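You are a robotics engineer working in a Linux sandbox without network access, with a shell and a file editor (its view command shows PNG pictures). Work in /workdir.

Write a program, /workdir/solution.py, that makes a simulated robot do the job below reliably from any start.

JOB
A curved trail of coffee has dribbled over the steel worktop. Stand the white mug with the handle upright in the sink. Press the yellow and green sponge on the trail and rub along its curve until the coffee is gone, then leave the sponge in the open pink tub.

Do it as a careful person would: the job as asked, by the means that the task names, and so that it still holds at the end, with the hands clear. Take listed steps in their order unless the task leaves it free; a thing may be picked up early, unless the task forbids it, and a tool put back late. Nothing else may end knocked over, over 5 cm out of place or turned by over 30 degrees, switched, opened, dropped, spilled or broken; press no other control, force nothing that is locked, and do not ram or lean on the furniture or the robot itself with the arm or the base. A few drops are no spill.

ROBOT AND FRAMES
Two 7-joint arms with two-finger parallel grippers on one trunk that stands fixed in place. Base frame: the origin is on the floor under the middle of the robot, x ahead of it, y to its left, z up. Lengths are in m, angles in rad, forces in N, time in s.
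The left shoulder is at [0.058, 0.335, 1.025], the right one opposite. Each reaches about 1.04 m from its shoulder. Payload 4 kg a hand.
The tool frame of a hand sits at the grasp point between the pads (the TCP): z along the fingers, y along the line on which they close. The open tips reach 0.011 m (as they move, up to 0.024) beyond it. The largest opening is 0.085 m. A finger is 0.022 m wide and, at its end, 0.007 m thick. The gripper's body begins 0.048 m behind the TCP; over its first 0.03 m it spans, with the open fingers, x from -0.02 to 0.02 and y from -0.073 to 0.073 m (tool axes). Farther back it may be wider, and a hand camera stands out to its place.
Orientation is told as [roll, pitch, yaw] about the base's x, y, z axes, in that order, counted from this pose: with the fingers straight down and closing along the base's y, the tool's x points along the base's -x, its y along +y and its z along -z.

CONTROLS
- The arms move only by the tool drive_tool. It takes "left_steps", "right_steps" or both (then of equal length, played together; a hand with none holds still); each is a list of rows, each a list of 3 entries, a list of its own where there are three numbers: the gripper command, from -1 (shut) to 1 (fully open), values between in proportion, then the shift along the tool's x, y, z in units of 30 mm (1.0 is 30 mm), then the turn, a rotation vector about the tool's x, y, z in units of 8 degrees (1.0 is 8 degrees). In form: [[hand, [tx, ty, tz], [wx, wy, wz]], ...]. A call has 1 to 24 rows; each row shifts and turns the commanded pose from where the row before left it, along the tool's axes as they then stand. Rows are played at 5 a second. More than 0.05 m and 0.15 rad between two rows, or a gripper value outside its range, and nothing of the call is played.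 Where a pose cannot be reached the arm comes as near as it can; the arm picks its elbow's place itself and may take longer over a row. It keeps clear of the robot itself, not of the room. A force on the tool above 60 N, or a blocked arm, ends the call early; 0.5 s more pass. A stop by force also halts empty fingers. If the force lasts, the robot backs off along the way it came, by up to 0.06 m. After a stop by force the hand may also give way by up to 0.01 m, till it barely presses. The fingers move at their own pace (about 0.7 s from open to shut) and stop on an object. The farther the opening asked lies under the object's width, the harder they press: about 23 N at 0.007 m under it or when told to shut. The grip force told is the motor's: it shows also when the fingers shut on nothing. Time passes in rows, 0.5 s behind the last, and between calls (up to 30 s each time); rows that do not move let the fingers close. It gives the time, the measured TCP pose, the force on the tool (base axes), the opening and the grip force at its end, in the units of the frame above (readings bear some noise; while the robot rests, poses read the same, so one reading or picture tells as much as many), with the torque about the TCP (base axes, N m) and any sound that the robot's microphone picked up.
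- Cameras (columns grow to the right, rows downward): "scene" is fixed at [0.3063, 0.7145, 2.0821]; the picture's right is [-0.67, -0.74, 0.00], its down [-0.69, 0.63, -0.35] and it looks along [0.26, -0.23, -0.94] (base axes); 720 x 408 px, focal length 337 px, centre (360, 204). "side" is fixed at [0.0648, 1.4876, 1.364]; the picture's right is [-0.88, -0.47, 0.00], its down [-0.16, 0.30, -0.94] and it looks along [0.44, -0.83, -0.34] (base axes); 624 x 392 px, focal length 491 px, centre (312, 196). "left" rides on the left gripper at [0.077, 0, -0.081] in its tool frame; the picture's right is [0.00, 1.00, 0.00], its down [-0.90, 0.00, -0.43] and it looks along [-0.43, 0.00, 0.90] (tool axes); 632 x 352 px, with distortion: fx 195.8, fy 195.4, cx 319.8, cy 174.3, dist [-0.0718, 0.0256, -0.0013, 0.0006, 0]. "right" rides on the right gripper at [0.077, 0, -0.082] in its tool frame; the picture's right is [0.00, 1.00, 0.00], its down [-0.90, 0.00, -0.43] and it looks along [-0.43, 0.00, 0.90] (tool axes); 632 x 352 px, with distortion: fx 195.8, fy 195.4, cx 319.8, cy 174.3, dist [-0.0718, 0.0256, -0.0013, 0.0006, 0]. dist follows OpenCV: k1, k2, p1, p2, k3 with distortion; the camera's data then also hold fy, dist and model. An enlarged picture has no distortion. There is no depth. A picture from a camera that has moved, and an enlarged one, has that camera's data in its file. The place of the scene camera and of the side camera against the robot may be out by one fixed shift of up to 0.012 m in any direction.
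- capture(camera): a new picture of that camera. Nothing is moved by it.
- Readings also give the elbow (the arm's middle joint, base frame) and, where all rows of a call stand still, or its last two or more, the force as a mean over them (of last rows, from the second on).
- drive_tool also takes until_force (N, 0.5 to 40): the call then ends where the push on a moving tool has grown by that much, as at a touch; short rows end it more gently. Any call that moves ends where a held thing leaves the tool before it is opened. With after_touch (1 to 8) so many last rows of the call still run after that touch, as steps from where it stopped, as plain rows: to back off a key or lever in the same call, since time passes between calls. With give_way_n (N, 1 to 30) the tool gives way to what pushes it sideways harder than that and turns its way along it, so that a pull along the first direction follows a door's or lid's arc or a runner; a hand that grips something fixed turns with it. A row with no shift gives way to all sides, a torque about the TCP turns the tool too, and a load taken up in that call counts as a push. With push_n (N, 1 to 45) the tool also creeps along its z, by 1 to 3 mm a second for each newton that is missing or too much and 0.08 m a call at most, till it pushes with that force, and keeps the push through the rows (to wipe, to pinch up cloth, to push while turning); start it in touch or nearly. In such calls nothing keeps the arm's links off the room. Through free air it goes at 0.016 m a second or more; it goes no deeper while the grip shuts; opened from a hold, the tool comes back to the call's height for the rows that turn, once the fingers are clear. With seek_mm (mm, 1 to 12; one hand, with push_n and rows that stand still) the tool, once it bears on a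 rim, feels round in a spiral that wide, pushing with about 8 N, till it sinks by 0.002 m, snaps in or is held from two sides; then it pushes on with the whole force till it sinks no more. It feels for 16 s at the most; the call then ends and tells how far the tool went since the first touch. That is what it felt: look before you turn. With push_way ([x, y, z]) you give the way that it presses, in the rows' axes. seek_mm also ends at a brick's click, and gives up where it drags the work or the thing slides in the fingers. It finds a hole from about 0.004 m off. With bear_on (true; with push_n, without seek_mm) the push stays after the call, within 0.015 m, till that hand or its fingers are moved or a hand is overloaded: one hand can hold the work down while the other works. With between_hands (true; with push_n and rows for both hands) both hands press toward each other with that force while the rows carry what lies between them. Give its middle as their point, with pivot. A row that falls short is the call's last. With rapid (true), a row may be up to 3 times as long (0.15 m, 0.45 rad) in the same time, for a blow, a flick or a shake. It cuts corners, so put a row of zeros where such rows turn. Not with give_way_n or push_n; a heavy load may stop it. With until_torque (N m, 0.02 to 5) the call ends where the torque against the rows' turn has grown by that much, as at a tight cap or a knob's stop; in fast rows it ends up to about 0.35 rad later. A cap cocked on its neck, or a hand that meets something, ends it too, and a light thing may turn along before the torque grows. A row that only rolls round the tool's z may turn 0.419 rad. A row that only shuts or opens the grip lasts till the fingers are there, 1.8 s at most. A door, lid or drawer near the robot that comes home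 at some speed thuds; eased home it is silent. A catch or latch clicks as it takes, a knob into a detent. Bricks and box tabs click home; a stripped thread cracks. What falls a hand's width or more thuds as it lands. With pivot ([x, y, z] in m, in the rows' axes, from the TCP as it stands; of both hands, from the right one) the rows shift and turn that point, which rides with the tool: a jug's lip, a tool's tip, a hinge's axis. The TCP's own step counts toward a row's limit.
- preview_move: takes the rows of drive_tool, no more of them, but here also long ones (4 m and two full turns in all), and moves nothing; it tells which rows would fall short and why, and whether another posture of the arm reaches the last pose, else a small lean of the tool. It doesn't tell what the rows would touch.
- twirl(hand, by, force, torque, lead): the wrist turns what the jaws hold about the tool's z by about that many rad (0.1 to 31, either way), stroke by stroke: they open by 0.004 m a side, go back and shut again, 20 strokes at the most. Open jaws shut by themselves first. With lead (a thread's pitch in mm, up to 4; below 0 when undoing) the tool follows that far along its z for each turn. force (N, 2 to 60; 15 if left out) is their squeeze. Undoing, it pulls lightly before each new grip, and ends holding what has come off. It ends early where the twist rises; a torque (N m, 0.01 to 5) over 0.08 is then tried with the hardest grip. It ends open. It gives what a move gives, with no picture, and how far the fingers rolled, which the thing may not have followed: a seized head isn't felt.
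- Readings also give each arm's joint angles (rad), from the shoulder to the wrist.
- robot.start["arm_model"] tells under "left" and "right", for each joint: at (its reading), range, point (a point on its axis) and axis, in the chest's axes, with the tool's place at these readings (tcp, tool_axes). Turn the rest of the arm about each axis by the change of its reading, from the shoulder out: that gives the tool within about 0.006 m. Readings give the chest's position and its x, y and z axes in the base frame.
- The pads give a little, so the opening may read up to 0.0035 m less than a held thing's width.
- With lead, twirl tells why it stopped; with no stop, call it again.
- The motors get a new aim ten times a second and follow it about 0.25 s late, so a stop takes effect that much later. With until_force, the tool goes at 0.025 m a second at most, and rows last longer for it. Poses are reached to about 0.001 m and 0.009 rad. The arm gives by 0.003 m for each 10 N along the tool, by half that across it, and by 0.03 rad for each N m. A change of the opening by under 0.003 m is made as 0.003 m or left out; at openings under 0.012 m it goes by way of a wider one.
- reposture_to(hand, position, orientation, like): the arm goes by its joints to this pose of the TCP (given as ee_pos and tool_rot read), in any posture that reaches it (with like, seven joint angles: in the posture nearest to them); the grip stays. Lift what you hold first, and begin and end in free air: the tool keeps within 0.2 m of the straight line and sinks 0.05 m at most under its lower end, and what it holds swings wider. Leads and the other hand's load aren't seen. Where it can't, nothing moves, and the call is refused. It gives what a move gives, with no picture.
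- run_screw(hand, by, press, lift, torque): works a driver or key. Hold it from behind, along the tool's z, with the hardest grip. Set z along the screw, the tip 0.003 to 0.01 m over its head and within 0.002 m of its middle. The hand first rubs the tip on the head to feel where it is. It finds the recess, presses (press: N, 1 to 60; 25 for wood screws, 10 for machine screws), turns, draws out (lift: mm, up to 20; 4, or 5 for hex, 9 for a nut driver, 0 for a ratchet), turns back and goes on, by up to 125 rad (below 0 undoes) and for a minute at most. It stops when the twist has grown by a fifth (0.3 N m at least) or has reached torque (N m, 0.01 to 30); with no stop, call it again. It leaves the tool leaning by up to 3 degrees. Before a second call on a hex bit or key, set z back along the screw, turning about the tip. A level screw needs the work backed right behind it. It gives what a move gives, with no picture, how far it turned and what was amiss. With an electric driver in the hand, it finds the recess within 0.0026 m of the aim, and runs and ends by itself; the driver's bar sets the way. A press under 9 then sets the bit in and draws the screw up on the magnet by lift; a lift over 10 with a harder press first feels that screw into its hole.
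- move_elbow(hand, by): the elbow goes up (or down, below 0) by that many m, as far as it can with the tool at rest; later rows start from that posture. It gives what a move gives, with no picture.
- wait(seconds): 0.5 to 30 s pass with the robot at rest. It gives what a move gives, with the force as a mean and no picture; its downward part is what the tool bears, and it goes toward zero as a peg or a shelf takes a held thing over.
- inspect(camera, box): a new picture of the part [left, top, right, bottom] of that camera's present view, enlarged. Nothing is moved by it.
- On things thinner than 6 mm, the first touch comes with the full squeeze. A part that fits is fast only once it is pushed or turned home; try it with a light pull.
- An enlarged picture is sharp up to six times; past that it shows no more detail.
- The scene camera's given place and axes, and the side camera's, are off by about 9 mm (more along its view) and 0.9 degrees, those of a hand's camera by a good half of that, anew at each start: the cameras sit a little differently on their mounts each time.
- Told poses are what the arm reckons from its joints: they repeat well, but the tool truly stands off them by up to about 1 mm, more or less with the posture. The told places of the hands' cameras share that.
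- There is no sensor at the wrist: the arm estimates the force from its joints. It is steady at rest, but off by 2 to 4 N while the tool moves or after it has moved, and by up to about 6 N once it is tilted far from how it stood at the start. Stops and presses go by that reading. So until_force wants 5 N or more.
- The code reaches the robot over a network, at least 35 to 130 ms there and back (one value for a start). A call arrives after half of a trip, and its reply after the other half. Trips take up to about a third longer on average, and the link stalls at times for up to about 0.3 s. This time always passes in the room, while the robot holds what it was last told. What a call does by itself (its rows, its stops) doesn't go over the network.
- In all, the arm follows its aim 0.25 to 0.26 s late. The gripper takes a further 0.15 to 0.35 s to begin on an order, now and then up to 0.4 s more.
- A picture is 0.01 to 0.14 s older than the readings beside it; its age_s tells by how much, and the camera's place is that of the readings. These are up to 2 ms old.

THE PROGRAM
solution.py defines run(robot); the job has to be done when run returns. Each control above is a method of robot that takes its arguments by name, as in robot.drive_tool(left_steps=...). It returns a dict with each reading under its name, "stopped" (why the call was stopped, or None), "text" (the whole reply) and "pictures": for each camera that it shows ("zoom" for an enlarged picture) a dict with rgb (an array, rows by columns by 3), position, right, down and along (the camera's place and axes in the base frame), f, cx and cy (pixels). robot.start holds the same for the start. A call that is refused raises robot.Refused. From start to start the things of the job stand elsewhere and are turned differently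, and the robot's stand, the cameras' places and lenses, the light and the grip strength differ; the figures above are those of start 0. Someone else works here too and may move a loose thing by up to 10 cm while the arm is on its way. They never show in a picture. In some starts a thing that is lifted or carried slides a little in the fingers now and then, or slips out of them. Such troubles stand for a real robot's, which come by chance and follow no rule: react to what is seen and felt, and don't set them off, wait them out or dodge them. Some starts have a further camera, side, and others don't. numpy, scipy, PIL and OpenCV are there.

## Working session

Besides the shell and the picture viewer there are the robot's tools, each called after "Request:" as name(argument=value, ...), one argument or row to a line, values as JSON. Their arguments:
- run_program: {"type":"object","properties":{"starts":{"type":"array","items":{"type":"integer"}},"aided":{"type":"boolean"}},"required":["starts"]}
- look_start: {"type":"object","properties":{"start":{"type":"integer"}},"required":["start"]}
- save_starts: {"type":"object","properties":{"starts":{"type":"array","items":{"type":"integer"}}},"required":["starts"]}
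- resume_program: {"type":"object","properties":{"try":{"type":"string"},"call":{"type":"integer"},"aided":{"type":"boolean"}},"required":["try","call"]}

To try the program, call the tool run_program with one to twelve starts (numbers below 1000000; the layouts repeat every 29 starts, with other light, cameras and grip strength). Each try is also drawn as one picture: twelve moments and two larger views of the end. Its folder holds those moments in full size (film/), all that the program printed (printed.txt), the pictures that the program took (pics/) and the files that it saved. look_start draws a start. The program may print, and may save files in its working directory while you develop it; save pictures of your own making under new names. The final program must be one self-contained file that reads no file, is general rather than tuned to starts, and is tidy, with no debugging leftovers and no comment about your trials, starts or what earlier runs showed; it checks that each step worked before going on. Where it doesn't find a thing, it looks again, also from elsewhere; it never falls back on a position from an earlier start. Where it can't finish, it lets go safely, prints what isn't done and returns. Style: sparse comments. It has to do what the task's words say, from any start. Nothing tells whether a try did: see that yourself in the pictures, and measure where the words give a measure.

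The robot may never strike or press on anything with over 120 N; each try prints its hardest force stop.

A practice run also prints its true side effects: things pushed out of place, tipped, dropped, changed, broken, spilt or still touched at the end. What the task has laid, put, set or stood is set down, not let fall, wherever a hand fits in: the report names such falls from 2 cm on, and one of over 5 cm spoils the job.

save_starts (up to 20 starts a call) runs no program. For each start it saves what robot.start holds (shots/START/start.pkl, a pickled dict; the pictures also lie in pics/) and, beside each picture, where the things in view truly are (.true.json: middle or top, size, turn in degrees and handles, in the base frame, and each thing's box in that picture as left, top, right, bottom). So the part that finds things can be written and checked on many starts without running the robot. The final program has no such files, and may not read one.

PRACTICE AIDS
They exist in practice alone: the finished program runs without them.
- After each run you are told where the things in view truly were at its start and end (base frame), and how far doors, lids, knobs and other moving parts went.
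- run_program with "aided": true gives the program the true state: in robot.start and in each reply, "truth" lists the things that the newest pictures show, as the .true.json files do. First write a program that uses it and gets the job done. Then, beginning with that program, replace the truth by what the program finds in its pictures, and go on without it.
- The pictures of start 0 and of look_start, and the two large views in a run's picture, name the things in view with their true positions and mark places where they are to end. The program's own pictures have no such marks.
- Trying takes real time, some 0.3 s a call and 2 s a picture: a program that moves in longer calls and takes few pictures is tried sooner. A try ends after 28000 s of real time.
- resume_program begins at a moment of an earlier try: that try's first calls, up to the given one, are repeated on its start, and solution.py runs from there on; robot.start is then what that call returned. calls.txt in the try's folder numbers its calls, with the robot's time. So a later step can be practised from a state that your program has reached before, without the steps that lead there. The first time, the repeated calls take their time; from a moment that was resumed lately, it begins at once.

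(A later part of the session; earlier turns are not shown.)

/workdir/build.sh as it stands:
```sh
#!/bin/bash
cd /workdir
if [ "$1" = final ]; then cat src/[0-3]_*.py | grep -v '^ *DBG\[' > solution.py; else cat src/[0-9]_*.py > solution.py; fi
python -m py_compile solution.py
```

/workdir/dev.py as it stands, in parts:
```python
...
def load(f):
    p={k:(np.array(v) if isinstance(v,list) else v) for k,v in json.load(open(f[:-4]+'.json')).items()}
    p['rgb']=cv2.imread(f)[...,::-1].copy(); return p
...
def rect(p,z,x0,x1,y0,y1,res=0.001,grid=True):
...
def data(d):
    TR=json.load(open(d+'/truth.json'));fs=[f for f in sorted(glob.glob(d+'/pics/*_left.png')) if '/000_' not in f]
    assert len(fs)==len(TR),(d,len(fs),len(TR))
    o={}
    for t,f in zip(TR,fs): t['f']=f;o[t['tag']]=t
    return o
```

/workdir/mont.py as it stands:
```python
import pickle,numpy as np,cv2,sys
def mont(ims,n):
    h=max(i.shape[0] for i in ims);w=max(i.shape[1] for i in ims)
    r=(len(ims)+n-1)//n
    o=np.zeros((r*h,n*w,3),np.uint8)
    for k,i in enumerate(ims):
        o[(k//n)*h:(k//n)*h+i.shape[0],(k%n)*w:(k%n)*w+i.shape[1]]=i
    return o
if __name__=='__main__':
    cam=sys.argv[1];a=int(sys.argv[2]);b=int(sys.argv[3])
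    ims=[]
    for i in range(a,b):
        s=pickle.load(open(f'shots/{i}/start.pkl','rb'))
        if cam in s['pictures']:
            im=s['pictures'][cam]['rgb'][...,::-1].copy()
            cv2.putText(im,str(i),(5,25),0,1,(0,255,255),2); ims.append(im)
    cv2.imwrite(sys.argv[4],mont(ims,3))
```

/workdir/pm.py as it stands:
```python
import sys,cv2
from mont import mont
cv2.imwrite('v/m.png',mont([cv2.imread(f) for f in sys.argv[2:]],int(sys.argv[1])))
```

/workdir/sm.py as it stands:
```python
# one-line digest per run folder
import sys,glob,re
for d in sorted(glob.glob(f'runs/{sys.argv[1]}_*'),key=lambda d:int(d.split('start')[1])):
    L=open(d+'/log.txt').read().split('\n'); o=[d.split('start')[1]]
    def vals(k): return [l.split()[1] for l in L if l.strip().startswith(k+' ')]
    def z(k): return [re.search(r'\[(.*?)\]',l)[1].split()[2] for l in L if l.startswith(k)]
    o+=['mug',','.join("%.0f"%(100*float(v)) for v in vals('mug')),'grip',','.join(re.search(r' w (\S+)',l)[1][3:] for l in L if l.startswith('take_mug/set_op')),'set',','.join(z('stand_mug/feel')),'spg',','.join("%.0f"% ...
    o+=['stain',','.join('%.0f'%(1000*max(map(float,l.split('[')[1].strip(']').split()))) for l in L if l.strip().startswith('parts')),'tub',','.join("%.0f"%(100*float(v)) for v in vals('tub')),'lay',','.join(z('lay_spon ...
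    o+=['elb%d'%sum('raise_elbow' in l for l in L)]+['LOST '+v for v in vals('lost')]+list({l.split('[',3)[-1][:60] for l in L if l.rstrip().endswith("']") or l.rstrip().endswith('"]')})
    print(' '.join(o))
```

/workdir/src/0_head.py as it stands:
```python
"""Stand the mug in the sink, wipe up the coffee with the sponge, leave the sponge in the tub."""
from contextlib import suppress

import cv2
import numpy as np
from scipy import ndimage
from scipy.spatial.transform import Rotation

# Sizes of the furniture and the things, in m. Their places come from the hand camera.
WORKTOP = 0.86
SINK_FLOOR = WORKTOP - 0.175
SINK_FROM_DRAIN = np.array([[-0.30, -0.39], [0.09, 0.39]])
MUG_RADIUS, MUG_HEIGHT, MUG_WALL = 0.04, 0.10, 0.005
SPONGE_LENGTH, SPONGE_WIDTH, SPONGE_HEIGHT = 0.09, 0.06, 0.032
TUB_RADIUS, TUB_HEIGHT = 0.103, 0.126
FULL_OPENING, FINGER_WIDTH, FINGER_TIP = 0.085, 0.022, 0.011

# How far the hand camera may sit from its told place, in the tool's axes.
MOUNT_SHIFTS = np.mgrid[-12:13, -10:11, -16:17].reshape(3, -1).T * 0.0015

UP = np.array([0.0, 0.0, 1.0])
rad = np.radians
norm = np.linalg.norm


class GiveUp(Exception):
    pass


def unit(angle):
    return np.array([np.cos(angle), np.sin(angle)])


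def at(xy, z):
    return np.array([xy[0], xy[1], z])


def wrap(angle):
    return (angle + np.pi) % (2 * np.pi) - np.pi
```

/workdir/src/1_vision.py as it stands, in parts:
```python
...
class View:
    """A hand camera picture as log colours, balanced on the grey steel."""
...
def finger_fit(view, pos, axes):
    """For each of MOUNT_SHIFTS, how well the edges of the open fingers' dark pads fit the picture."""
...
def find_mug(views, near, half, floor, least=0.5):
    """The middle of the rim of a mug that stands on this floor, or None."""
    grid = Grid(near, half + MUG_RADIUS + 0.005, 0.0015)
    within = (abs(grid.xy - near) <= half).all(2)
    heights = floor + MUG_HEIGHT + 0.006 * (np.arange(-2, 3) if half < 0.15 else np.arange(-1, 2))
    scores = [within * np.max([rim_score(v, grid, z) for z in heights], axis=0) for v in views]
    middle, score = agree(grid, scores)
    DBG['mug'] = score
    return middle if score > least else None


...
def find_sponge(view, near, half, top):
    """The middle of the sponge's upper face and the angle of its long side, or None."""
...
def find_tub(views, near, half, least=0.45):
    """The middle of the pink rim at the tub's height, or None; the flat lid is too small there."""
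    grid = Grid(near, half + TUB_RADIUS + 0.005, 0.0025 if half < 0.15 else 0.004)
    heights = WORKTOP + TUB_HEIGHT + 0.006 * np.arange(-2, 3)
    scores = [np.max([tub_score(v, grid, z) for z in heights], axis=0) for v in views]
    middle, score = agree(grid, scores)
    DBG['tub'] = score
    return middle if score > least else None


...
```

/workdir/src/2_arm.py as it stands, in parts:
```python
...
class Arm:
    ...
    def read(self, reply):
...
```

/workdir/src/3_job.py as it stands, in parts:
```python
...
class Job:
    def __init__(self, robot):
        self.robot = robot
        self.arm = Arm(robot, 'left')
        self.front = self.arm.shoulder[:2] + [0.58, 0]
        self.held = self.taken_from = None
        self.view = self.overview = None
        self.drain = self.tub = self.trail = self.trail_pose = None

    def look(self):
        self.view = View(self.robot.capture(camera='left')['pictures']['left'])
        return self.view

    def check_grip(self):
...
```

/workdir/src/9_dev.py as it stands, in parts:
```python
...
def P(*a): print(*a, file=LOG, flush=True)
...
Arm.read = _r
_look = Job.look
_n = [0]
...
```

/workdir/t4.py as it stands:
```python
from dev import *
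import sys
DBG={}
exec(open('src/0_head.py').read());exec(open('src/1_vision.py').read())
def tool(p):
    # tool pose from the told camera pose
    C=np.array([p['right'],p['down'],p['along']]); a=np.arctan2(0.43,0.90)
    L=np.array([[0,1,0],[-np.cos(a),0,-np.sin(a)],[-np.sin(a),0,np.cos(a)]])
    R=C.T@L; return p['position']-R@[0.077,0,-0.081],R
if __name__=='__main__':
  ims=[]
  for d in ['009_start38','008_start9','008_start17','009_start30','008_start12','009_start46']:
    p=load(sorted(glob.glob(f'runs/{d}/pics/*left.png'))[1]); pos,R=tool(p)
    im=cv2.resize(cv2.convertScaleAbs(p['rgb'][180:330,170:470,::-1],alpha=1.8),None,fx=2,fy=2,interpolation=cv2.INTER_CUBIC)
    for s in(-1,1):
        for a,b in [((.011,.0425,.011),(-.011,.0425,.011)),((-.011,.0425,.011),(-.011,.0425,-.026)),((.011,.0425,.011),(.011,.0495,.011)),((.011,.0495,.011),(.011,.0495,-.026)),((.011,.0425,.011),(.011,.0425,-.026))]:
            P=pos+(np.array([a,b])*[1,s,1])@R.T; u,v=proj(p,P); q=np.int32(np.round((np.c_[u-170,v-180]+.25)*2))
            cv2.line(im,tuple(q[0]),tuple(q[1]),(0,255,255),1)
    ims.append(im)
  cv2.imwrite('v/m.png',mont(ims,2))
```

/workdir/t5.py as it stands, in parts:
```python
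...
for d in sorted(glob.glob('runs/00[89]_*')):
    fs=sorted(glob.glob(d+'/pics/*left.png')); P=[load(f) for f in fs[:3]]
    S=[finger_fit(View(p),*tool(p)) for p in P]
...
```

```bash
cd /workdir && cat > t6.py <<'E'
from t4 import *
def body(t): return np.array(t['centre'][:2])-0.0195*unit(rad(t['yaw']))
E={}
for d in sorted(glob.glob('runs/005_*')):
    D=data(d);P={k:load(t['f']) for k,t in D.items()}
    e=MOUNT_SHIFTS[np.argmax(sum(finger_fit(View(P[k]),*tool(P[k])) for k in('s1','s2')))]
    for cal in(0,1):
        def V(k):
            v=View(P[k]); v.position=v.position+cal*tool(P[k])[1]@e; return v
        def rec(n,a,b,k,sc):
            if a is not None: E.setdefault((n,k),[[],[]])[cal].append([*(tool(P[k])[1][:2,:2].T@(a-np.array(b)[:2])*1000),sc])
        for k in('s1','spre'):
            T=D[k]['T']['sponge'];s=find_sponge(V(k),np.array([.64,.33]),.25,.892); rec('sponge',s and s[0],T['centre'],k,DBG['sponge'])
        for k in('mpre','mpre2'):
            T=D[k]['T']['mug'];m=find_mug([V(k)],body(T),.03,WORKTOP,.4); rec('mug',m,body(T),k,DBG['mug'])
        for k in('b0','b1'):
            T=D[k]['T']['washing tub'];m=find_tub([V(k)],np.array(T['centre'][:2]),.05); rec('tub',m,T['centre'],k,DBG['tub'])
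np.set_printoptions(precision=2)
for k,v in E.items():
    print(k,*['n%d mean %s sd %s min %.2f|'%(len(a),np.mean(a,0),np.std(a,0)[:2],np.min(a,0)[2]) for a in v])
E
time python t6.py
```

```text
('sponge', 's1') n12 mean [ 2.35 -1.96  0.08] sd [2.73 3.32] min 0.06| n12 mean [ 1.69 -1.3   0.08] sd [2.6  1.89] min 0.05|
('sponge', 'spre') n12 mean [ 0.99 -0.53  0.06] sd [3.29 2.49] min 0.03| n12 mean [ 0.4  -0.11  0.06] sd [0.82 1.07] min 0.02|
('mug', 'mpre') n12 mean [ 0.46 -2.99  0.89] sd [4.   2.47] min 0.77| n12 mean [-0.55 -2.32  0.9 ] sd [1.63 1.56] min 0.75|
('mug', 'mpre2') n12 mean [ 2.03 -3.54  0.69] sd [4.13 2.82] min 0.48| n12 mean [ 1.28 -2.63  0.7 ] sd [2.17 1.91] min 0.48|
('tub', 'b1') n12 mean [-0.23 -1.58  0.71] sd [4.35 8.52] min 0.59| n12 mean [-0.5   0.51  0.72] sd [1.95 1.69] min 0.59|
real	0m21.489s
user	0m20.199s
sys	0m1.005s
```

```bash
cd /workdir && python - <<'E'
p='src/1_vision.py'; s=open(p).read()
s=s.replace("0.006 * (np.arange(-2, 3) if half < 0.15 else np.arange(-1, 2))","np.array([-0.006, 0, 0.006])")
s=s.replace("0.006 * np.arange(-2, 3)","np.array([-0.006, 0, 0.006])")
open(p,'w').write(s)
p='src/3_job.py'; s=open(p).read()
s=s.replace('''        self.view = View(self.robot.capture(camera='left')['pictures']['left'])
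        return self.view
''','''        """A picture from the hand, its camera's place corrected by where the open fingers show in it."""
        arm = self.arm
        self.view = View(self.robot.capture(camera='left')['pictures']['left'])
        if arm.width > FULL_OPENING - 0.001 and arm.pos[2] > WORKTOP + 0.2:
            self.mount_fit += finger_fit(self.view, arm.pos, arm.axes)
        self.view.position += arm.axes @ MOUNT_SHIFTS[np.argmax(self.mount_fit)]
        DBG['pic'] = MOUNT_SHIFTS[np.argmax(self.mount_fit)]
        return self.view
''')
s=s.replace('''        self.view = self.overview = None
''','''        self.view = self.overview = None
        self.mount_fit = -norm(MOUNT_SHIFTS, axis=1)
''')
open(p,'w').write(s)
p='src/9_dev.py'; s=open(p).read()
s=s[:s.index("_look = Job.look")]
open(p,'w').write(s)
E
sed -i 's/take_mug\/set_op/pinch_mug\/set_op/' sm.py; ./build.sh
```

```text
(no output)
```

Request:
run_program(
  starts=[38,58,59,60,61,62,63,64,65,66,67,68],
)

```text
start 38: the program ran to its end; ended at 135 s after 73 calls; force stops 0; side effects: none; picture: runs/010_start38/film.png
truly, at the start (base frame, m): mug middle [0.639, 0.266, 0.91], turned -178.0 degrees; sink top [0.715, 0.85, 0.685], turned -90.0 degrees; sponge middle [0.658, 0.39, 0.876]; washing tub middle [0.78, 0.055, 0.923], turned -90.0 degrees; food waste bag middle [0.556, 0.038, 0.891], its own corners [[0.481, 0.133, 0.864], [0.486, -0.055, 0.864], [0.63, -0.04, 0.864], [0.631, 0.117, 0.864]], 63% lying open; draining tray middle [0.55, 0.047, 0.897], turned -90.0 degrees; chopping board middle [0.825, -0.091, 1.09], turned 180.0 degrees
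truly, at the end (base frame, m): mug middle [0.635, 0.829, 0.735], turned -150.0 degrees; sink top [0.715, 0.85, 0.685], turned -90.0 degrees; sponge middle [0.783, 0.051, 0.88]; washing tub middle [0.78, 0.055, 0.923], turned -90.0 degrees; food waste bag middle [0.556, 0.038, 0.891], its own corners [[0.481, 0.133, 0.864], [0.486, -0.055, 0.864], [0.63, -0.04, 0.864], [0.631, 0.117, 0.864]], 63% lying open; draining tray middle [0.55, 0.047, 0.897], turned -90.0 degrees; sieve middle [0.827, 0.375, 1.182], turned -90.0 degrees
truly, parts that move: tap spout turns from -35 (shut) to 25 (open) degrees: 0 at the start, 0 to 0 on the way, 0 at the end; left sink door turns from 0 (shut) to 95 (open) degrees: 0 at the start, 0 to 0 on the way, 0 at the end; right sink door turns from 0 (shut) to 95 (open) degrees: 0 at the start, 0 to 0 on the way, 0 at the end; corner cupboard door turns from 0 (shut) to 95 (open) degrees: 0 at the start, 0 to 0 on the way, 0 at the end

start 58: the program ran to its end; ended at 136 s after 73 calls; force stops 0; side effects: none; picture: runs/010_start58/film.png
truly, at the start (base frame, m): mug middle [0.631, 0.269, 0.91], turned -91.0 degrees; sink top [0.715, 0.85, 0.685], turned -90.0 degrees; sponge middle [0.646, 0.389, 0.876]; washing tub middle [0.78, 0.055, 0.923], turned -90.0 degrees; food waste bag middle [0.556, 0.038, 0.891], its own corners [[0.481, 0.133, 0.864], [0.486, -0.055, 0.864], [0.63, -0.04, 0.864], [0.631, 0.117, 0.864]], 63% lying open; draining tray middle [0.55, 0.047, 0.897], turned -90.0 degrees
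truly, at the end (base frame, m): mug middle [0.654, 0.818, 0.735], turned -63.0 degrees; sink top [0.715, 0.85, 0.685], turned -90.0 degrees; sponge middle [0.783, 0.052, 0.88]; washing tub middle [0.78, 0.055, 0.923], turned -90.0 degrees; sieve middle [0.827, 0.375, 1.182], turned -90.0 degrees; draining tray middle [0.55, 0.047, 0.897], turned -90.0 degrees; food waste bag middle [0.556, 0.038, 0.891], its own corners [[0.481, 0.133, 0.864], [0.486, -0.055, 0.864], [0.63, -0.04, 0.864], [0.631, 0.117, 0.864]], 63% lying open
truly, parts that move: tap spout turns from -35 (shut) to 25 (open) degrees: 0 at the start, 0 to 0 on the way, 0 at the end; left sink door turns from 0 (shut) to 95 (open) degrees: 0 at the start, 0 to 0 on the way, 0 at the end; right sink door turns from 0 (shut) to 95 (open) degrees: 0 at the start, 0 to 0 on the way, 0 at the end; corner cupboard door turns from 0 (shut) to 95 (open) degrees: 0 at the start, 0 to 0 on the way, 0 at the end

start 59: the program ran to its end; ended at 130 s after 73 calls; force stops 0; side effects: none; picture: runs/010_start59/film.png
truly, at the start (base frame, m): mug middle [0.628, 0.311, 0.91], turned -171.0 degrees; sink top [0.715, 0.9, 0.685], turned -90.0 degrees; sponge middle [0.73, 0.43, 0.876]; washing tub middle [0.78, 0.105, 0.923], turned -90.0 degrees; food waste bag middle [0.556, 0.088, 0.891], its own corners [[0.481, 0.183, 0.864], [0.486, -0.005, 0.864], [0.63, 0.01, 0.864], [0.631, 0.167, 0.864]], 63% lying open; draining tray middle [0.55, 0.097, 0.897], turned -90.0 degrees; chopping board middle [0.825, -0.041, 1.09], turned 180.0 degrees
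truly, at the end (base frame, m): mug middle [0.63, 0.851, 0.735], turned -141.0 degrees; sink top [0.715, 0.9, 0.685], turned -90.0 degrees; sponge middle [0.779, 0.107, 0.88]; washing tub middle [0.78, 0.105, 0.923], turned -90.0 degrees; draining tray middle [0.55, 0.097, 0.897], turned -90.0 degrees; food waste bag middle [0.556, 0.088, 0.891], its own corners [[0.481, 0.183, 0.864], [0.486, -0.005, 0.864], [0.63, 0.01, 0.864], [0.631, 0.167, 0.864]], 63% lying open; sieve middle [0.826, 0.425, 1.182], turned -90.0 degrees
truly, parts that move: tap spout turns from -35 (shut) to 25 (open) degrees: 0 at the start, 0 to 0 on the way, 0 at the end; left sink door turns from 0 (shut) to 95 (open) degrees: 0 at the start, 0 to 0 on the way, 0 at the end; right sink door turns from 0 (shut) to 95 (open) degrees: 0 at the start, 0 to 0 on the way, 0 at the end; dish soap pump slides from 0 (shut) to 13 (open) mm: -0 at the start, -0 to -0 on the way, -0 at the end; corner cupboard door turns from 0 (shut) to 95 (open) degrees: 0 at the start, 0 to 0 on the way, 0 at the end

start 60: the program ran to its end; ended at 179 s after 88 calls; force stops 0; side effects: none; picture: runs/010_start60/film.png
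truly, at the start (base frame, m): mug middle [0.65, 0.263, 0.91], turned 60.0 degrees; sink top [0.715, 0.85, 0.685], turned -90.0 degrees; sponge middle [0.662, 0.399, 0.876]; washing tub middle [0.78, 0.055, 0.923], turned -90.0 degrees; food waste bag middle [0.556, 0.038, 0.891], its own corners [[0.481, 0.133, 0.864], [0.486, -0.055, 0.864], [0.63, -0.04, 0.864], [0.631, 0.117, 0.864]], 63% lying open; draining tray middle [0.55, 0.047, 0.897], turned -90.0 degrees
truly, at the end (base frame, m): mug middle [0.666, 0.842, 0.735], turned 71.0 degrees; sink top [0.715, 0.85, 0.685], turned -90.0 degrees; sponge middle [0.783, 0.053, 0.88]; washing tub middle [0.78, 0.055, 0.923], turned -90.0 degrees; food waste bag middle [0.556, 0.038, 0.891], its own corners [[0.481, 0.133, 0.864], [0.486, -0.055, 0.864], [0.63, -0.04, 0.864], [0.631, 0.117, 0.864]], 63% lying open; draining tray middle [0.55, 0.047, 0.897], turned -90.0 degrees; sieve middle [0.827, 0.375, 1.182], turned -90.0 degrees
truly, parts that move: tap spout turns from -35 (shut) to 25 (open) degrees: 0 at the start, 0 to 0 on the way, 0 at the end; left sink door turns from 0 (shut) to 95 (open) degrees: 0 at the start, 0 to 0 on the way, 0 at the end; right sink door turns from 0 (shut) to 95 (open) degrees: 0 at the start, 0 to 0 on the way, 0 at the end; corner cupboard door turns from 0 (shut) to 95 (open) degrees: 0 at the start, 0 to 0 on the way, 0 at the end

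start 61: the program ran to its end; ended at 156 s after 84 calls; force stops 0; side effects: none; picture: runs/010_start61/film.png
truly, at the start (base frame, m): mug middle [0.7, 0.263, 0.91], turned 60.0 degrees; sink top [0.765, 0.85, 0.685], turned -90.0 degrees; sponge middle [0.727, 0.397, 0.876]; washing tub middle [0.83, 0.055, 0.923], turned -90.0 degrees; food waste bag middle [0.606, 0.038, 0.891], its own corners [[0.531, 0.133, 0.864], [0.536, -0.055, 0.864], [0.68, -0.04, 0.864], [0.681, 0.117, 0.864]], 63% lying open; draining tray middle [0.6, 0.047, 0.897], turned -90.0 degrees; chopping board middle [0.875, -0.091, 1.09], turned 180.0 degrees
truly, at the end (base frame, m): mug middle [0.707, 0.834, 0.735], turned 73.0 degrees; sink top [0.765, 0.85, 0.685], turned -90.0 degrees; sponge middle [0.85, 0.05, 0.88]; washing tub middle [0.83, 0.055, 0.923], turned -90.0 degrees; food waste bag middle [0.606, 0.038, 0.891], its own corners [[0.531, 0.133, 0.864], [0.536, -0.055, 0.864], [0.68, -0.04, 0.864], [0.681, 0.117, 0.864]], 63% lying open; draining tray middle [0.6, 0.047, 0.897], turned -90.0 degrees; sieve middle [0.877, 0.375, 1.182], turned -90.0 degrees
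truly, parts that move: tap spout turns from -35 (shut) to 25 (open) degrees: 0 at the start, 0 to 0 on the way, 0 at the end; left sink door turns from 0 (shut) to 95 (open) degrees: 0 at the start, 0 to 0 on the way, 0 at the end; right sink door turns from 0 (shut) to 95 (open) degrees: 0 at the start, 0 to 0 on the way, 0 at the end; corner cupboard door turns from 0 (shut) to 95 (open) degrees: 0 at the start, 0 to 0 on the way, 0 at the end

start 62: the program ran to its end; ended at 130 s after 75 calls; force stops 0; side effects: none; picture: runs/010_start62/film.png
truly, at the start (base frame, m): mug middle [0.65, 0.313, 0.91], turned 60.0 degrees; sink top [0.715, 0.9, 0.685], turned -90.0 degrees; sponge middle [0.651, 0.447, 0.876]; washing tub middle [0.78, 0.105, 0.923], turned -90.0 degrees; food waste bag middle [0.556, 0.088, 0.891], its own corners [[0.481, 0.183, 0.864], [0.486, -0.005, 0.864], [0.63, 0.01, 0.864], [0.631, 0.167, 0.864]], 63% lying open; draining tray middle [0.55, 0.097, 0.897], turned -90.0 degrees; chopping board middle [0.825, -0.041, 1.09], turned 180.0 degrees
truly, at the end (base frame, m): mug middle [0.66, 0.901, 0.735], turned 73.0 degrees; sink top [0.715, 0.9, 0.685], turned -90.0 degrees; sponge middle [0.783, 0.103, 0.88]; washing tub middle [0.78, 0.105, 0.923], turned -90.0 degrees; draining tray middle [0.55, 0.097, 0.897], turned -90.0 degrees; food waste bag middle [0.556, 0.088, 0.891], its own corners [[0.481, 0.183, 0.864], [0.486, -0.005, 0.864], [0.63, 0.01, 0.864], [0.631, 0.167, 0.864]], 63% lying open; sieve middle [0.827, 0.425, 1.182], turned -90.0 degrees
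truly, parts that move: tap spout turns from -35 (shut) to 25 (open) degrees: 0 at the start, 0 to 0 on the way, 0 at the end; left sink door turns from 0 (shut) to 95 (open) degrees: 0 at the start, 0 to 0 on the way, 0 at the end; right sink door turns from 0 (shut) to 95 (open) degrees: 0 at the start, 0 to 0 on the way, 0 at the end; corner cupboard door turns from 0 (shut) to 95 (open) degrees: 0 at the start, 0 to 0 on the way, 0 at the end

start 63: the program ran to its end; ended at 166 s after 81 calls; force stops 0; side effects: none; picture: runs/010_start63/film.png
truly, at the start (base frame, m): mug middle [0.694, 0.267, 0.91], turned -7.0 degrees; sink top [0.765, 0.85, 0.685], turned -90.0 degrees; sponge middle [0.78, 0.38, 0.876]; washing tub middle [0.83, 0.055, 0.923], turned -90.0 degrees; food waste bag middle [0.606, 0.038, 0.891], its own corners [[0.531, 0.133, 0.864], [0.536, -0.055, 0.864], [0.68, -0.04, 0.864], [0.681, 0.117, 0.864]], 63% lying open; draining tray middle [0.6, 0.047, 0.897], turned -90.0 degrees; chopping board middle [0.875, -0.091, 1.09], turned 180.0 degrees
truly, at the end (base frame, m): mug middle [0.723, 0.844, 0.735], turned 28.0 degrees; sink top [0.765, 0.85, 0.685], turned -90.0 degrees; sponge middle [0.847, 0.047, 0.88]; washing tub middle [0.83, 0.055, 0.923], turned -90.0 degrees; draining tray middle [0.6, 0.047, 0.897], turned -90.0 degrees; food waste bag middle [0.606, 0.038, 0.891], its own corners [[0.531, 0.133, 0.864], [0.536, -0.055, 0.864], [0.68, -0.04, 0.864], [0.681, 0.117, 0.864]], 63% lying open; sieve middle [0.877, 0.375, 1.182], turned -90.0 degrees
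truly, parts that move: tap spout turns from -35 (shut) to 25 (open) degrees: 0 at the start, 0 to 0 on the way, 0 at the end; left sink door turns from 0 (shut) to 95 (open) degrees: 0 at the start, 0 to 0 on the way, 0 at the end; right sink door turns from 0 (shut) to 95 (open) degrees: 0 at the start, 0 to 0 on the way, 0 at the end; corner cupboard door turns from 0 (shut) to 95 (open) degrees: 0 at the start, 0 to 0 on the way, 0 at the end

start 64: the program ran to its end; ended at 140 s after 73 calls; force stops 0; side effects: none; picture: runs/010_start64/film.png
truly, at the start (base frame, m): mug middle [0.635, 0.251, 0.91], turned -178.0 degrees; sink top [0.765, 0.85, 0.685], turned -90.0 degrees; sponge middle [0.78, 0.38, 0.876]; washing tub middle [0.83, 0.055, 0.923], turned -90.0 degrees; food waste bag middle [0.606, 0.038, 0.891], its own corners [[0.531, 0.133, 0.864], [0.536, -0.055, 0.864], [0.68, -0.04, 0.864], [0.681, 0.117, 0.864]], 63% lying open; draining tray middle [0.6, 0.047, 0.897], turned -90.0 degrees
truly, at the end (base frame, m): mug middle [0.693, 0.795, 0.735], turned -148.0 degrees; sink top [0.765, 0.85, 0.685], turned -90.0 degrees; sponge middle [0.846, 0.044, 0.88]; washing tub middle [0.83, 0.055, 0.923], turned -90.0 degrees; food waste bag middle [0.606, 0.038, 0.891], its own corners [[0.531, 0.133, 0.864], [0.536, -0.055, 0.864], [0.68, -0.04, 0.864], [0.681, 0.117, 0.864]], 63% lying open; draining tray middle [0.6, 0.047, 0.897], turned -90.0 degrees; sieve middle [0.877, 0.375, 1.182], turned -90.0 degrees
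truly, parts that move: tap spout turns from -35 (shut) to 25 (open) degrees: 0 at the start, 0 to 0 on the way, 0 at the end; left sink door turns from 0 (shut) to 95 (open) degrees: 0 at the start, 0 to 0 on the way, 0 at the end; right sink door turns from 0 (shut) to 95 (open) degrees: 0 at the start, 0 to 0 on the way, 0 at the end; dish soap pump slides from 0 (shut) to 13 (open) mm: -0 at the start, -0 to -0 on the way, -0 at the end; corner cupboard door turns from 0 (shut) to 95 (open) degrees: 0 at the start, 0 to 0 on the way, 0 at the end

start 65: the program ran to its end; ended at 149 s after 81 calls; force stops 0; side effects: none; picture: runs/010_start65/film.png
truly, at the start (base frame, m): mug middle [0.706, 0.269, 0.91], turned 179.0 degrees; sink top [0.765, 0.85, 0.685], turned -90.0 degrees; sponge middle [0.78, 0.38, 0.876]; washing tub middle [0.83, 0.055, 0.923], turned -90.0 degrees; food waste bag middle [0.606, 0.038, 0.891], its own corners [[0.531, 0.133, 0.864], [0.536, -0.055, 0.864], [0.68, -0.04, 0.864], [0.681, 0.117, 0.864]], 63% lying open; draining tray middle [0.6, 0.047, 0.897], turned -90.0 degrees
truly, at the end (base frame, m): mug middle [0.699, 0.841, 0.735], turned -141.0 degrees; sink top [0.765, 0.85, 0.685], turned -90.0 degrees; sponge middle [0.847, 0.049, 0.88]; washing tub middle [0.83, 0.055, 0.923], turned -90.0 degrees; draining tray middle [0.6, 0.047, 0.897], turned -90.0 degrees; food waste bag middle [0.606, 0.038, 0.891], its own corners [[0.531, 0.133, 0.864], [0.536, -0.055, 0.864], [0.68, -0.04, 0.864], [0.681, 0.117, 0.864]], 63% lying open; sieve middle [0.877, 0.375, 1.182], turned -90.0 degrees
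truly, parts that move: tap spout turns from -35 (shut) to 25 (open) degrees: 0 at the start, 0 to 0 on the way, 0 at the end; left sink door turns from 0 (shut) to 95 (open) degrees: 0 at the start, 0 to 0 on the way, 0 at the end; right sink door turns from 0 (shut) to 95 (open) degrees: 0 at the start, 0 to 0 on the way, 0 at the end; dish soap pump slides from 0 (shut) to 13 (open) mm: -0 at the start, -0 to -0 on the way, -0 at the end; corner cupboard door turns from 0 (shut) to 95 (open) degrees: 0 at the start, 0 to 0 on the way, 0 at the end

start 66: the program ran to its end; ended at 136 s after 78 calls; force stops 0; side effects: none; picture: runs/010_start66/film.png
truly, at the start (base frame, m): mug middle [0.545, 0.313, 0.91], turned 4.0 degrees; sink top [0.715, 0.9, 0.685], turned -90.0 degrees; sponge middle [0.679, 0.422, 0.876]; washing tub middle [0.78, 0.105, 0.923], turned -90.0 degrees; food waste bag middle [0.556, 0.088, 0.891], its own corners [[0.481, 0.183, 0.864], [0.486, -0.005, 0.864], [0.63, 0.01, 0.864], [0.631, 0.167, 0.864]], 63% lying open; draining tray middle [0.55, 0.097, 0.897], turned -90.0 degrees
truly, at the end (base frame, m): mug middle [0.664, 0.878, 0.735], turned 40.0 degrees; sink top [0.715, 0.9, 0.685], turned -90.0 degrees; sponge middle [0.783, 0.1, 0.88]; washing tub middle [0.78, 0.105, 0.923], turned -90.0 degrees; draining tray middle [0.55, 0.097, 0.897], turned -90.0 degrees; food waste bag middle [0.556, 0.088, 0.891], its own corners [[0.481, 0.183, 0.864], [0.486, -0.005, 0.864], [0.63, 0.01, 0.864], [0.631, 0.167, 0.864]], 63% lying open; sieve middle [0.827, 0.425, 1.182], turned -90.0 degrees
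truly, parts that move: tap spout turns from -35 (shut) to 25 (open) degrees: 0 at the start, 0 to 0 on the way, 0 at the end; left sink door turns from 0 (shut) to 95 (open) degrees: 0 at the start, 0 to 0 on the way, 0 at the end; right sink door turns from 0 (shut) to 95 (open) degrees: 0 at the start, 0 to 0 on the way, 0 at the end; corner cupboard door turns from 0 (shut) to 95 (open) degrees: 0 at the start, 0 to 0 on the way, 0 at the end

start 67: the program ran to its end; ended at 130 s after 73 calls; force stops 0; side effects: none; picture: runs/010_start67/film.png
truly, at the start (base frame, m): mug middle [0.639, 0.266, 0.91], turned -178.0 degrees; sink top [0.715, 0.85, 0.685], turned -90.0 degrees; sponge middle [0.658, 0.39, 0.876]; washing tub middle [0.78, 0.055, 0.923], turned -90.0 degrees; food waste bag middle [0.556, 0.038, 0.891], its own corners [[0.481, 0.133, 0.864], [0.486, -0.055, 0.864], [0.63, -0.04, 0.864], [0.631, 0.117, 0.864]], 63% lying open; draining tray middle [0.55, 0.047, 0.897], turned -90.0 degrees
truly, at the end (base frame, m): mug middle [0.635, 0.785, 0.735], turned -147.0 degrees; sink top [0.715, 0.85, 0.685], turned -90.0 degrees; sponge middle [0.788, 0.052, 0.88]; washing tub middle [0.78, 0.055, 0.923], turned -90.0 degrees; sieve middle [0.827, 0.375, 1.182], turned -90.0 degrees; draining tray middle [0.55, 0.047, 0.897], turned -90.0 degrees; food waste bag middle [0.556, 0.038, 0.891], its own corners [[0.481, 0.133, 0.864], [0.486, -0.055, 0.864], [0.63, -0.04, 0.864], [0.631, 0.117, 0.864]], 63% lying open
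truly, parts that move: tap spout turns from -35 (shut) to 25 (open) degrees: 0 at the start, 0 to 0 on the way, 0 at the end; right sink door turns from 0 (shut) to 95 (open) degrees: 0 at the start, 0 to 0 on the way, 0 at the end; left sink door turns from 0 (shut) to 95 (open) degrees: 0 at the start, 0 to 0 on the way, 0 at the end; corner cupboard door turns from 0 (shut) to 95 (open) degrees: 0 at the start, 0 to 0 on the way, 0 at the end

start 68: the program ran to its end; ended at 137 s after 75 calls; force stops 0; side effects: none; picture: runs/010_start68/film.png
truly, at the start (base frame, m): mug middle [0.65, 0.313, 0.91], turned 60.0 degrees; sink top [0.715, 0.9, 0.685], turned -90.0 degrees; sponge middle [0.674, 0.444, 0.876]; washing tub middle [0.78, 0.105, 0.923], turned -90.0 degrees; food waste bag middle [0.556, 0.088, 0.891], its own corners [[0.481, 0.183, 0.864], [0.486, -0.005, 0.864], [0.63, 0.01, 0.864], [0.631, 0.167, 0.864]], 63% lying open; draining tray middle [0.55, 0.097, 0.897], turned -90.0 degrees
truly, at the end (base frame, m): mug middle [0.655, 0.868, 0.735], turned 76.0 degrees; sink top [0.715, 0.9, 0.685], turned -90.0 degrees; sponge middle [0.784, 0.107, 0.88]; washing tub middle [0.78, 0.105, 0.923], turned -90.0 degrees; draining tray middle [0.55, 0.097, 0.897], turned -90.0 degrees; food waste bag middle [0.556, 0.088, 0.891], its own corners [[0.481, 0.183, 0.864], [0.486, -0.005, 0.864], [0.63, 0.01, 0.864], [0.631, 0.167, 0.864]], 63% lying open; sieve middle [0.827, 0.425, 1.182], turned -90.0 degrees
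truly, parts that move: tap spout turns from -35 (shut) to 25 (open) degrees: 0 at the start, 0 to 0 on the way, 0 at the end; right sink door turns from 0 (shut) to 95 (open) degrees: 0 at the start, 0 to 0 on the way, 0 at the end; left sink door turns from 0 (shut) to 95 (open) degrees: 0 at the start, 0 to 0 on the way, 0 at the end; corner cupboard door turns from 0 (shut) to 95 (open) degrees: 0 at the start, 0 to 0 on the way, 0 at the end
```

```bash
cd /workdir && python sm.py 010
```

```text
38 mug 84,94,59,100 grip 075 set 0.774 spg 6,6,5,3,3 stain 50,17,12 tub 57,76,76 lay 0.9 elb0
58 mug 85,94,71,100 grip 064 set 0.773 spg 9,4,4,3,3 stain 48,14,11 tub 55,77,75 lay 0.899 elb0
59 mug 87,93,68,100 grip 076 set 0.774 spg 7,5,4,3,4 stain 43,11,4 tub 63,73,73 lay 0.899 elb0
60 mug 79,92,93,62,92,77,99 grip 065 set 0.782 spg 7,5,4,4,3 stain 45,19,9,10 tub 57,74,74 lay 0.902 elb0
61 mug 64,86,87,67,100 grip 08 set 0.773 spg 10,4,4,3,5 stain 46,21,6,9 tub 60,80,75 lay 0.905 elb0
62 mug 82,86,90,72,99 grip 08 set 0.776 spg 6,7,6,4,4 stain 39,8,6 tub 61,77,75 lay 0.9 elb0
63 mug 72,90,71,100 grip 084 set 0.773 spg 5,5,5,3,4 stain 51,25,10,14 tub 62,78,77 lay 0.898 elb0
64 mug 67,78,61,98 grip 084 set 0.773 spg 10,7,6,5,4 stain 43,13,5 tub 60,75,74 lay 0.897 elb0
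65 mug 62,86,72,99 grip 079 set 0.783 spg 9,7,6,6,3 stain 45,18,5,6 tub 58,76,74 lay 0.897 elb0
66 mug 96,92,65,88,81,100 grip 084 set 0.773 spg 10,6,5,3,5 stain 25,13,14 tub 67,76,74 lay 0.895 elb0
67 mug 83,96,63,100 grip 067 set 0.777 spg 5,4,5,5,4 stain 39,9,3 tub 58,77,74 lay 0.897 elb0
68 mug 82,92,87,74,100 grip 078 set 0.776 spg 6,6,6,5,4 stain 45,12,4 tub 67,76,76 lay 0.9 elb0
```

```bash
cd /workdir && cat > tr.py <<'E'
from dev import *
import sys
ims=[]
for d in sorted(glob.glob(f'runs/{sys.argv[1]}_*'),key=lambda d:int(d.split('start')[1])):
    fs=sorted(glob.glob(d+'/pics/*left.png'))[1:]; P=[load(f) for f in fs]
    T=[p for p in P if abs(p['position'][2]-1.181)<0.012 and p['position'][1]<0.5 and p['position'][0]<0.65]
    c=T[0]['position']; x,y=c[0]+.015,c[1]-.01
    for p in(T[0],T[-1]):
        im=rect(p,.86,x-.11,x+.11,y-.11,y+.11,0.0011,False).astype('f4')[:200,:200]
        im=cv2.GaussianBlur(im,(0,0),1); im*=110/np.median(im.reshape(-1,3),0); g=im.mean(2,keepdims=True)
        im=np.clip(g+(im-g)*3,0,255).astype('u1'); cv2.putText(im,d.split('start')[1],(2,14),0,.5,(0,255,255)); ims.append(im)
cv2.imwrite('v/m.png',mont(ims,6))
E
python tr.py 010
```

```text
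(no output)
```

View /workdir/v/m.png

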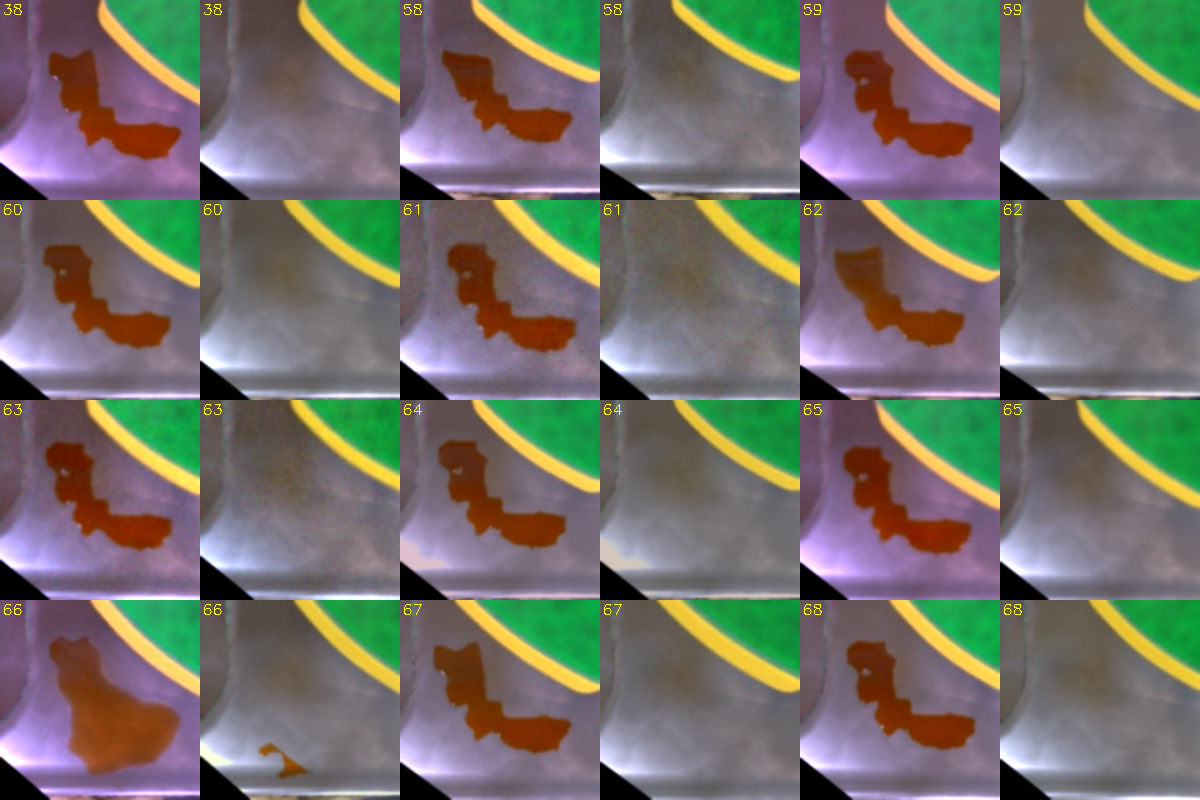

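```bash
cd /workdir && python tr.py 009 && cp v/m.png v/a.png && python tr.py 008 && python - <<'E'
import cv2,numpy as np
a=np.vstack([cv2.imread('v/a.png'),cv2.imread('v/m.png')]); cv2.imwrite('v/a.png',cv2.resize(a,None,fx=.7,fy=.7,interpolation=cv2.INTER_AREA))
E
python pm.py 2 $(ls runs/010_start66/pics/*left.png | sed -n '1,2p;11p;15,17p')
```

```text
(no output)
```

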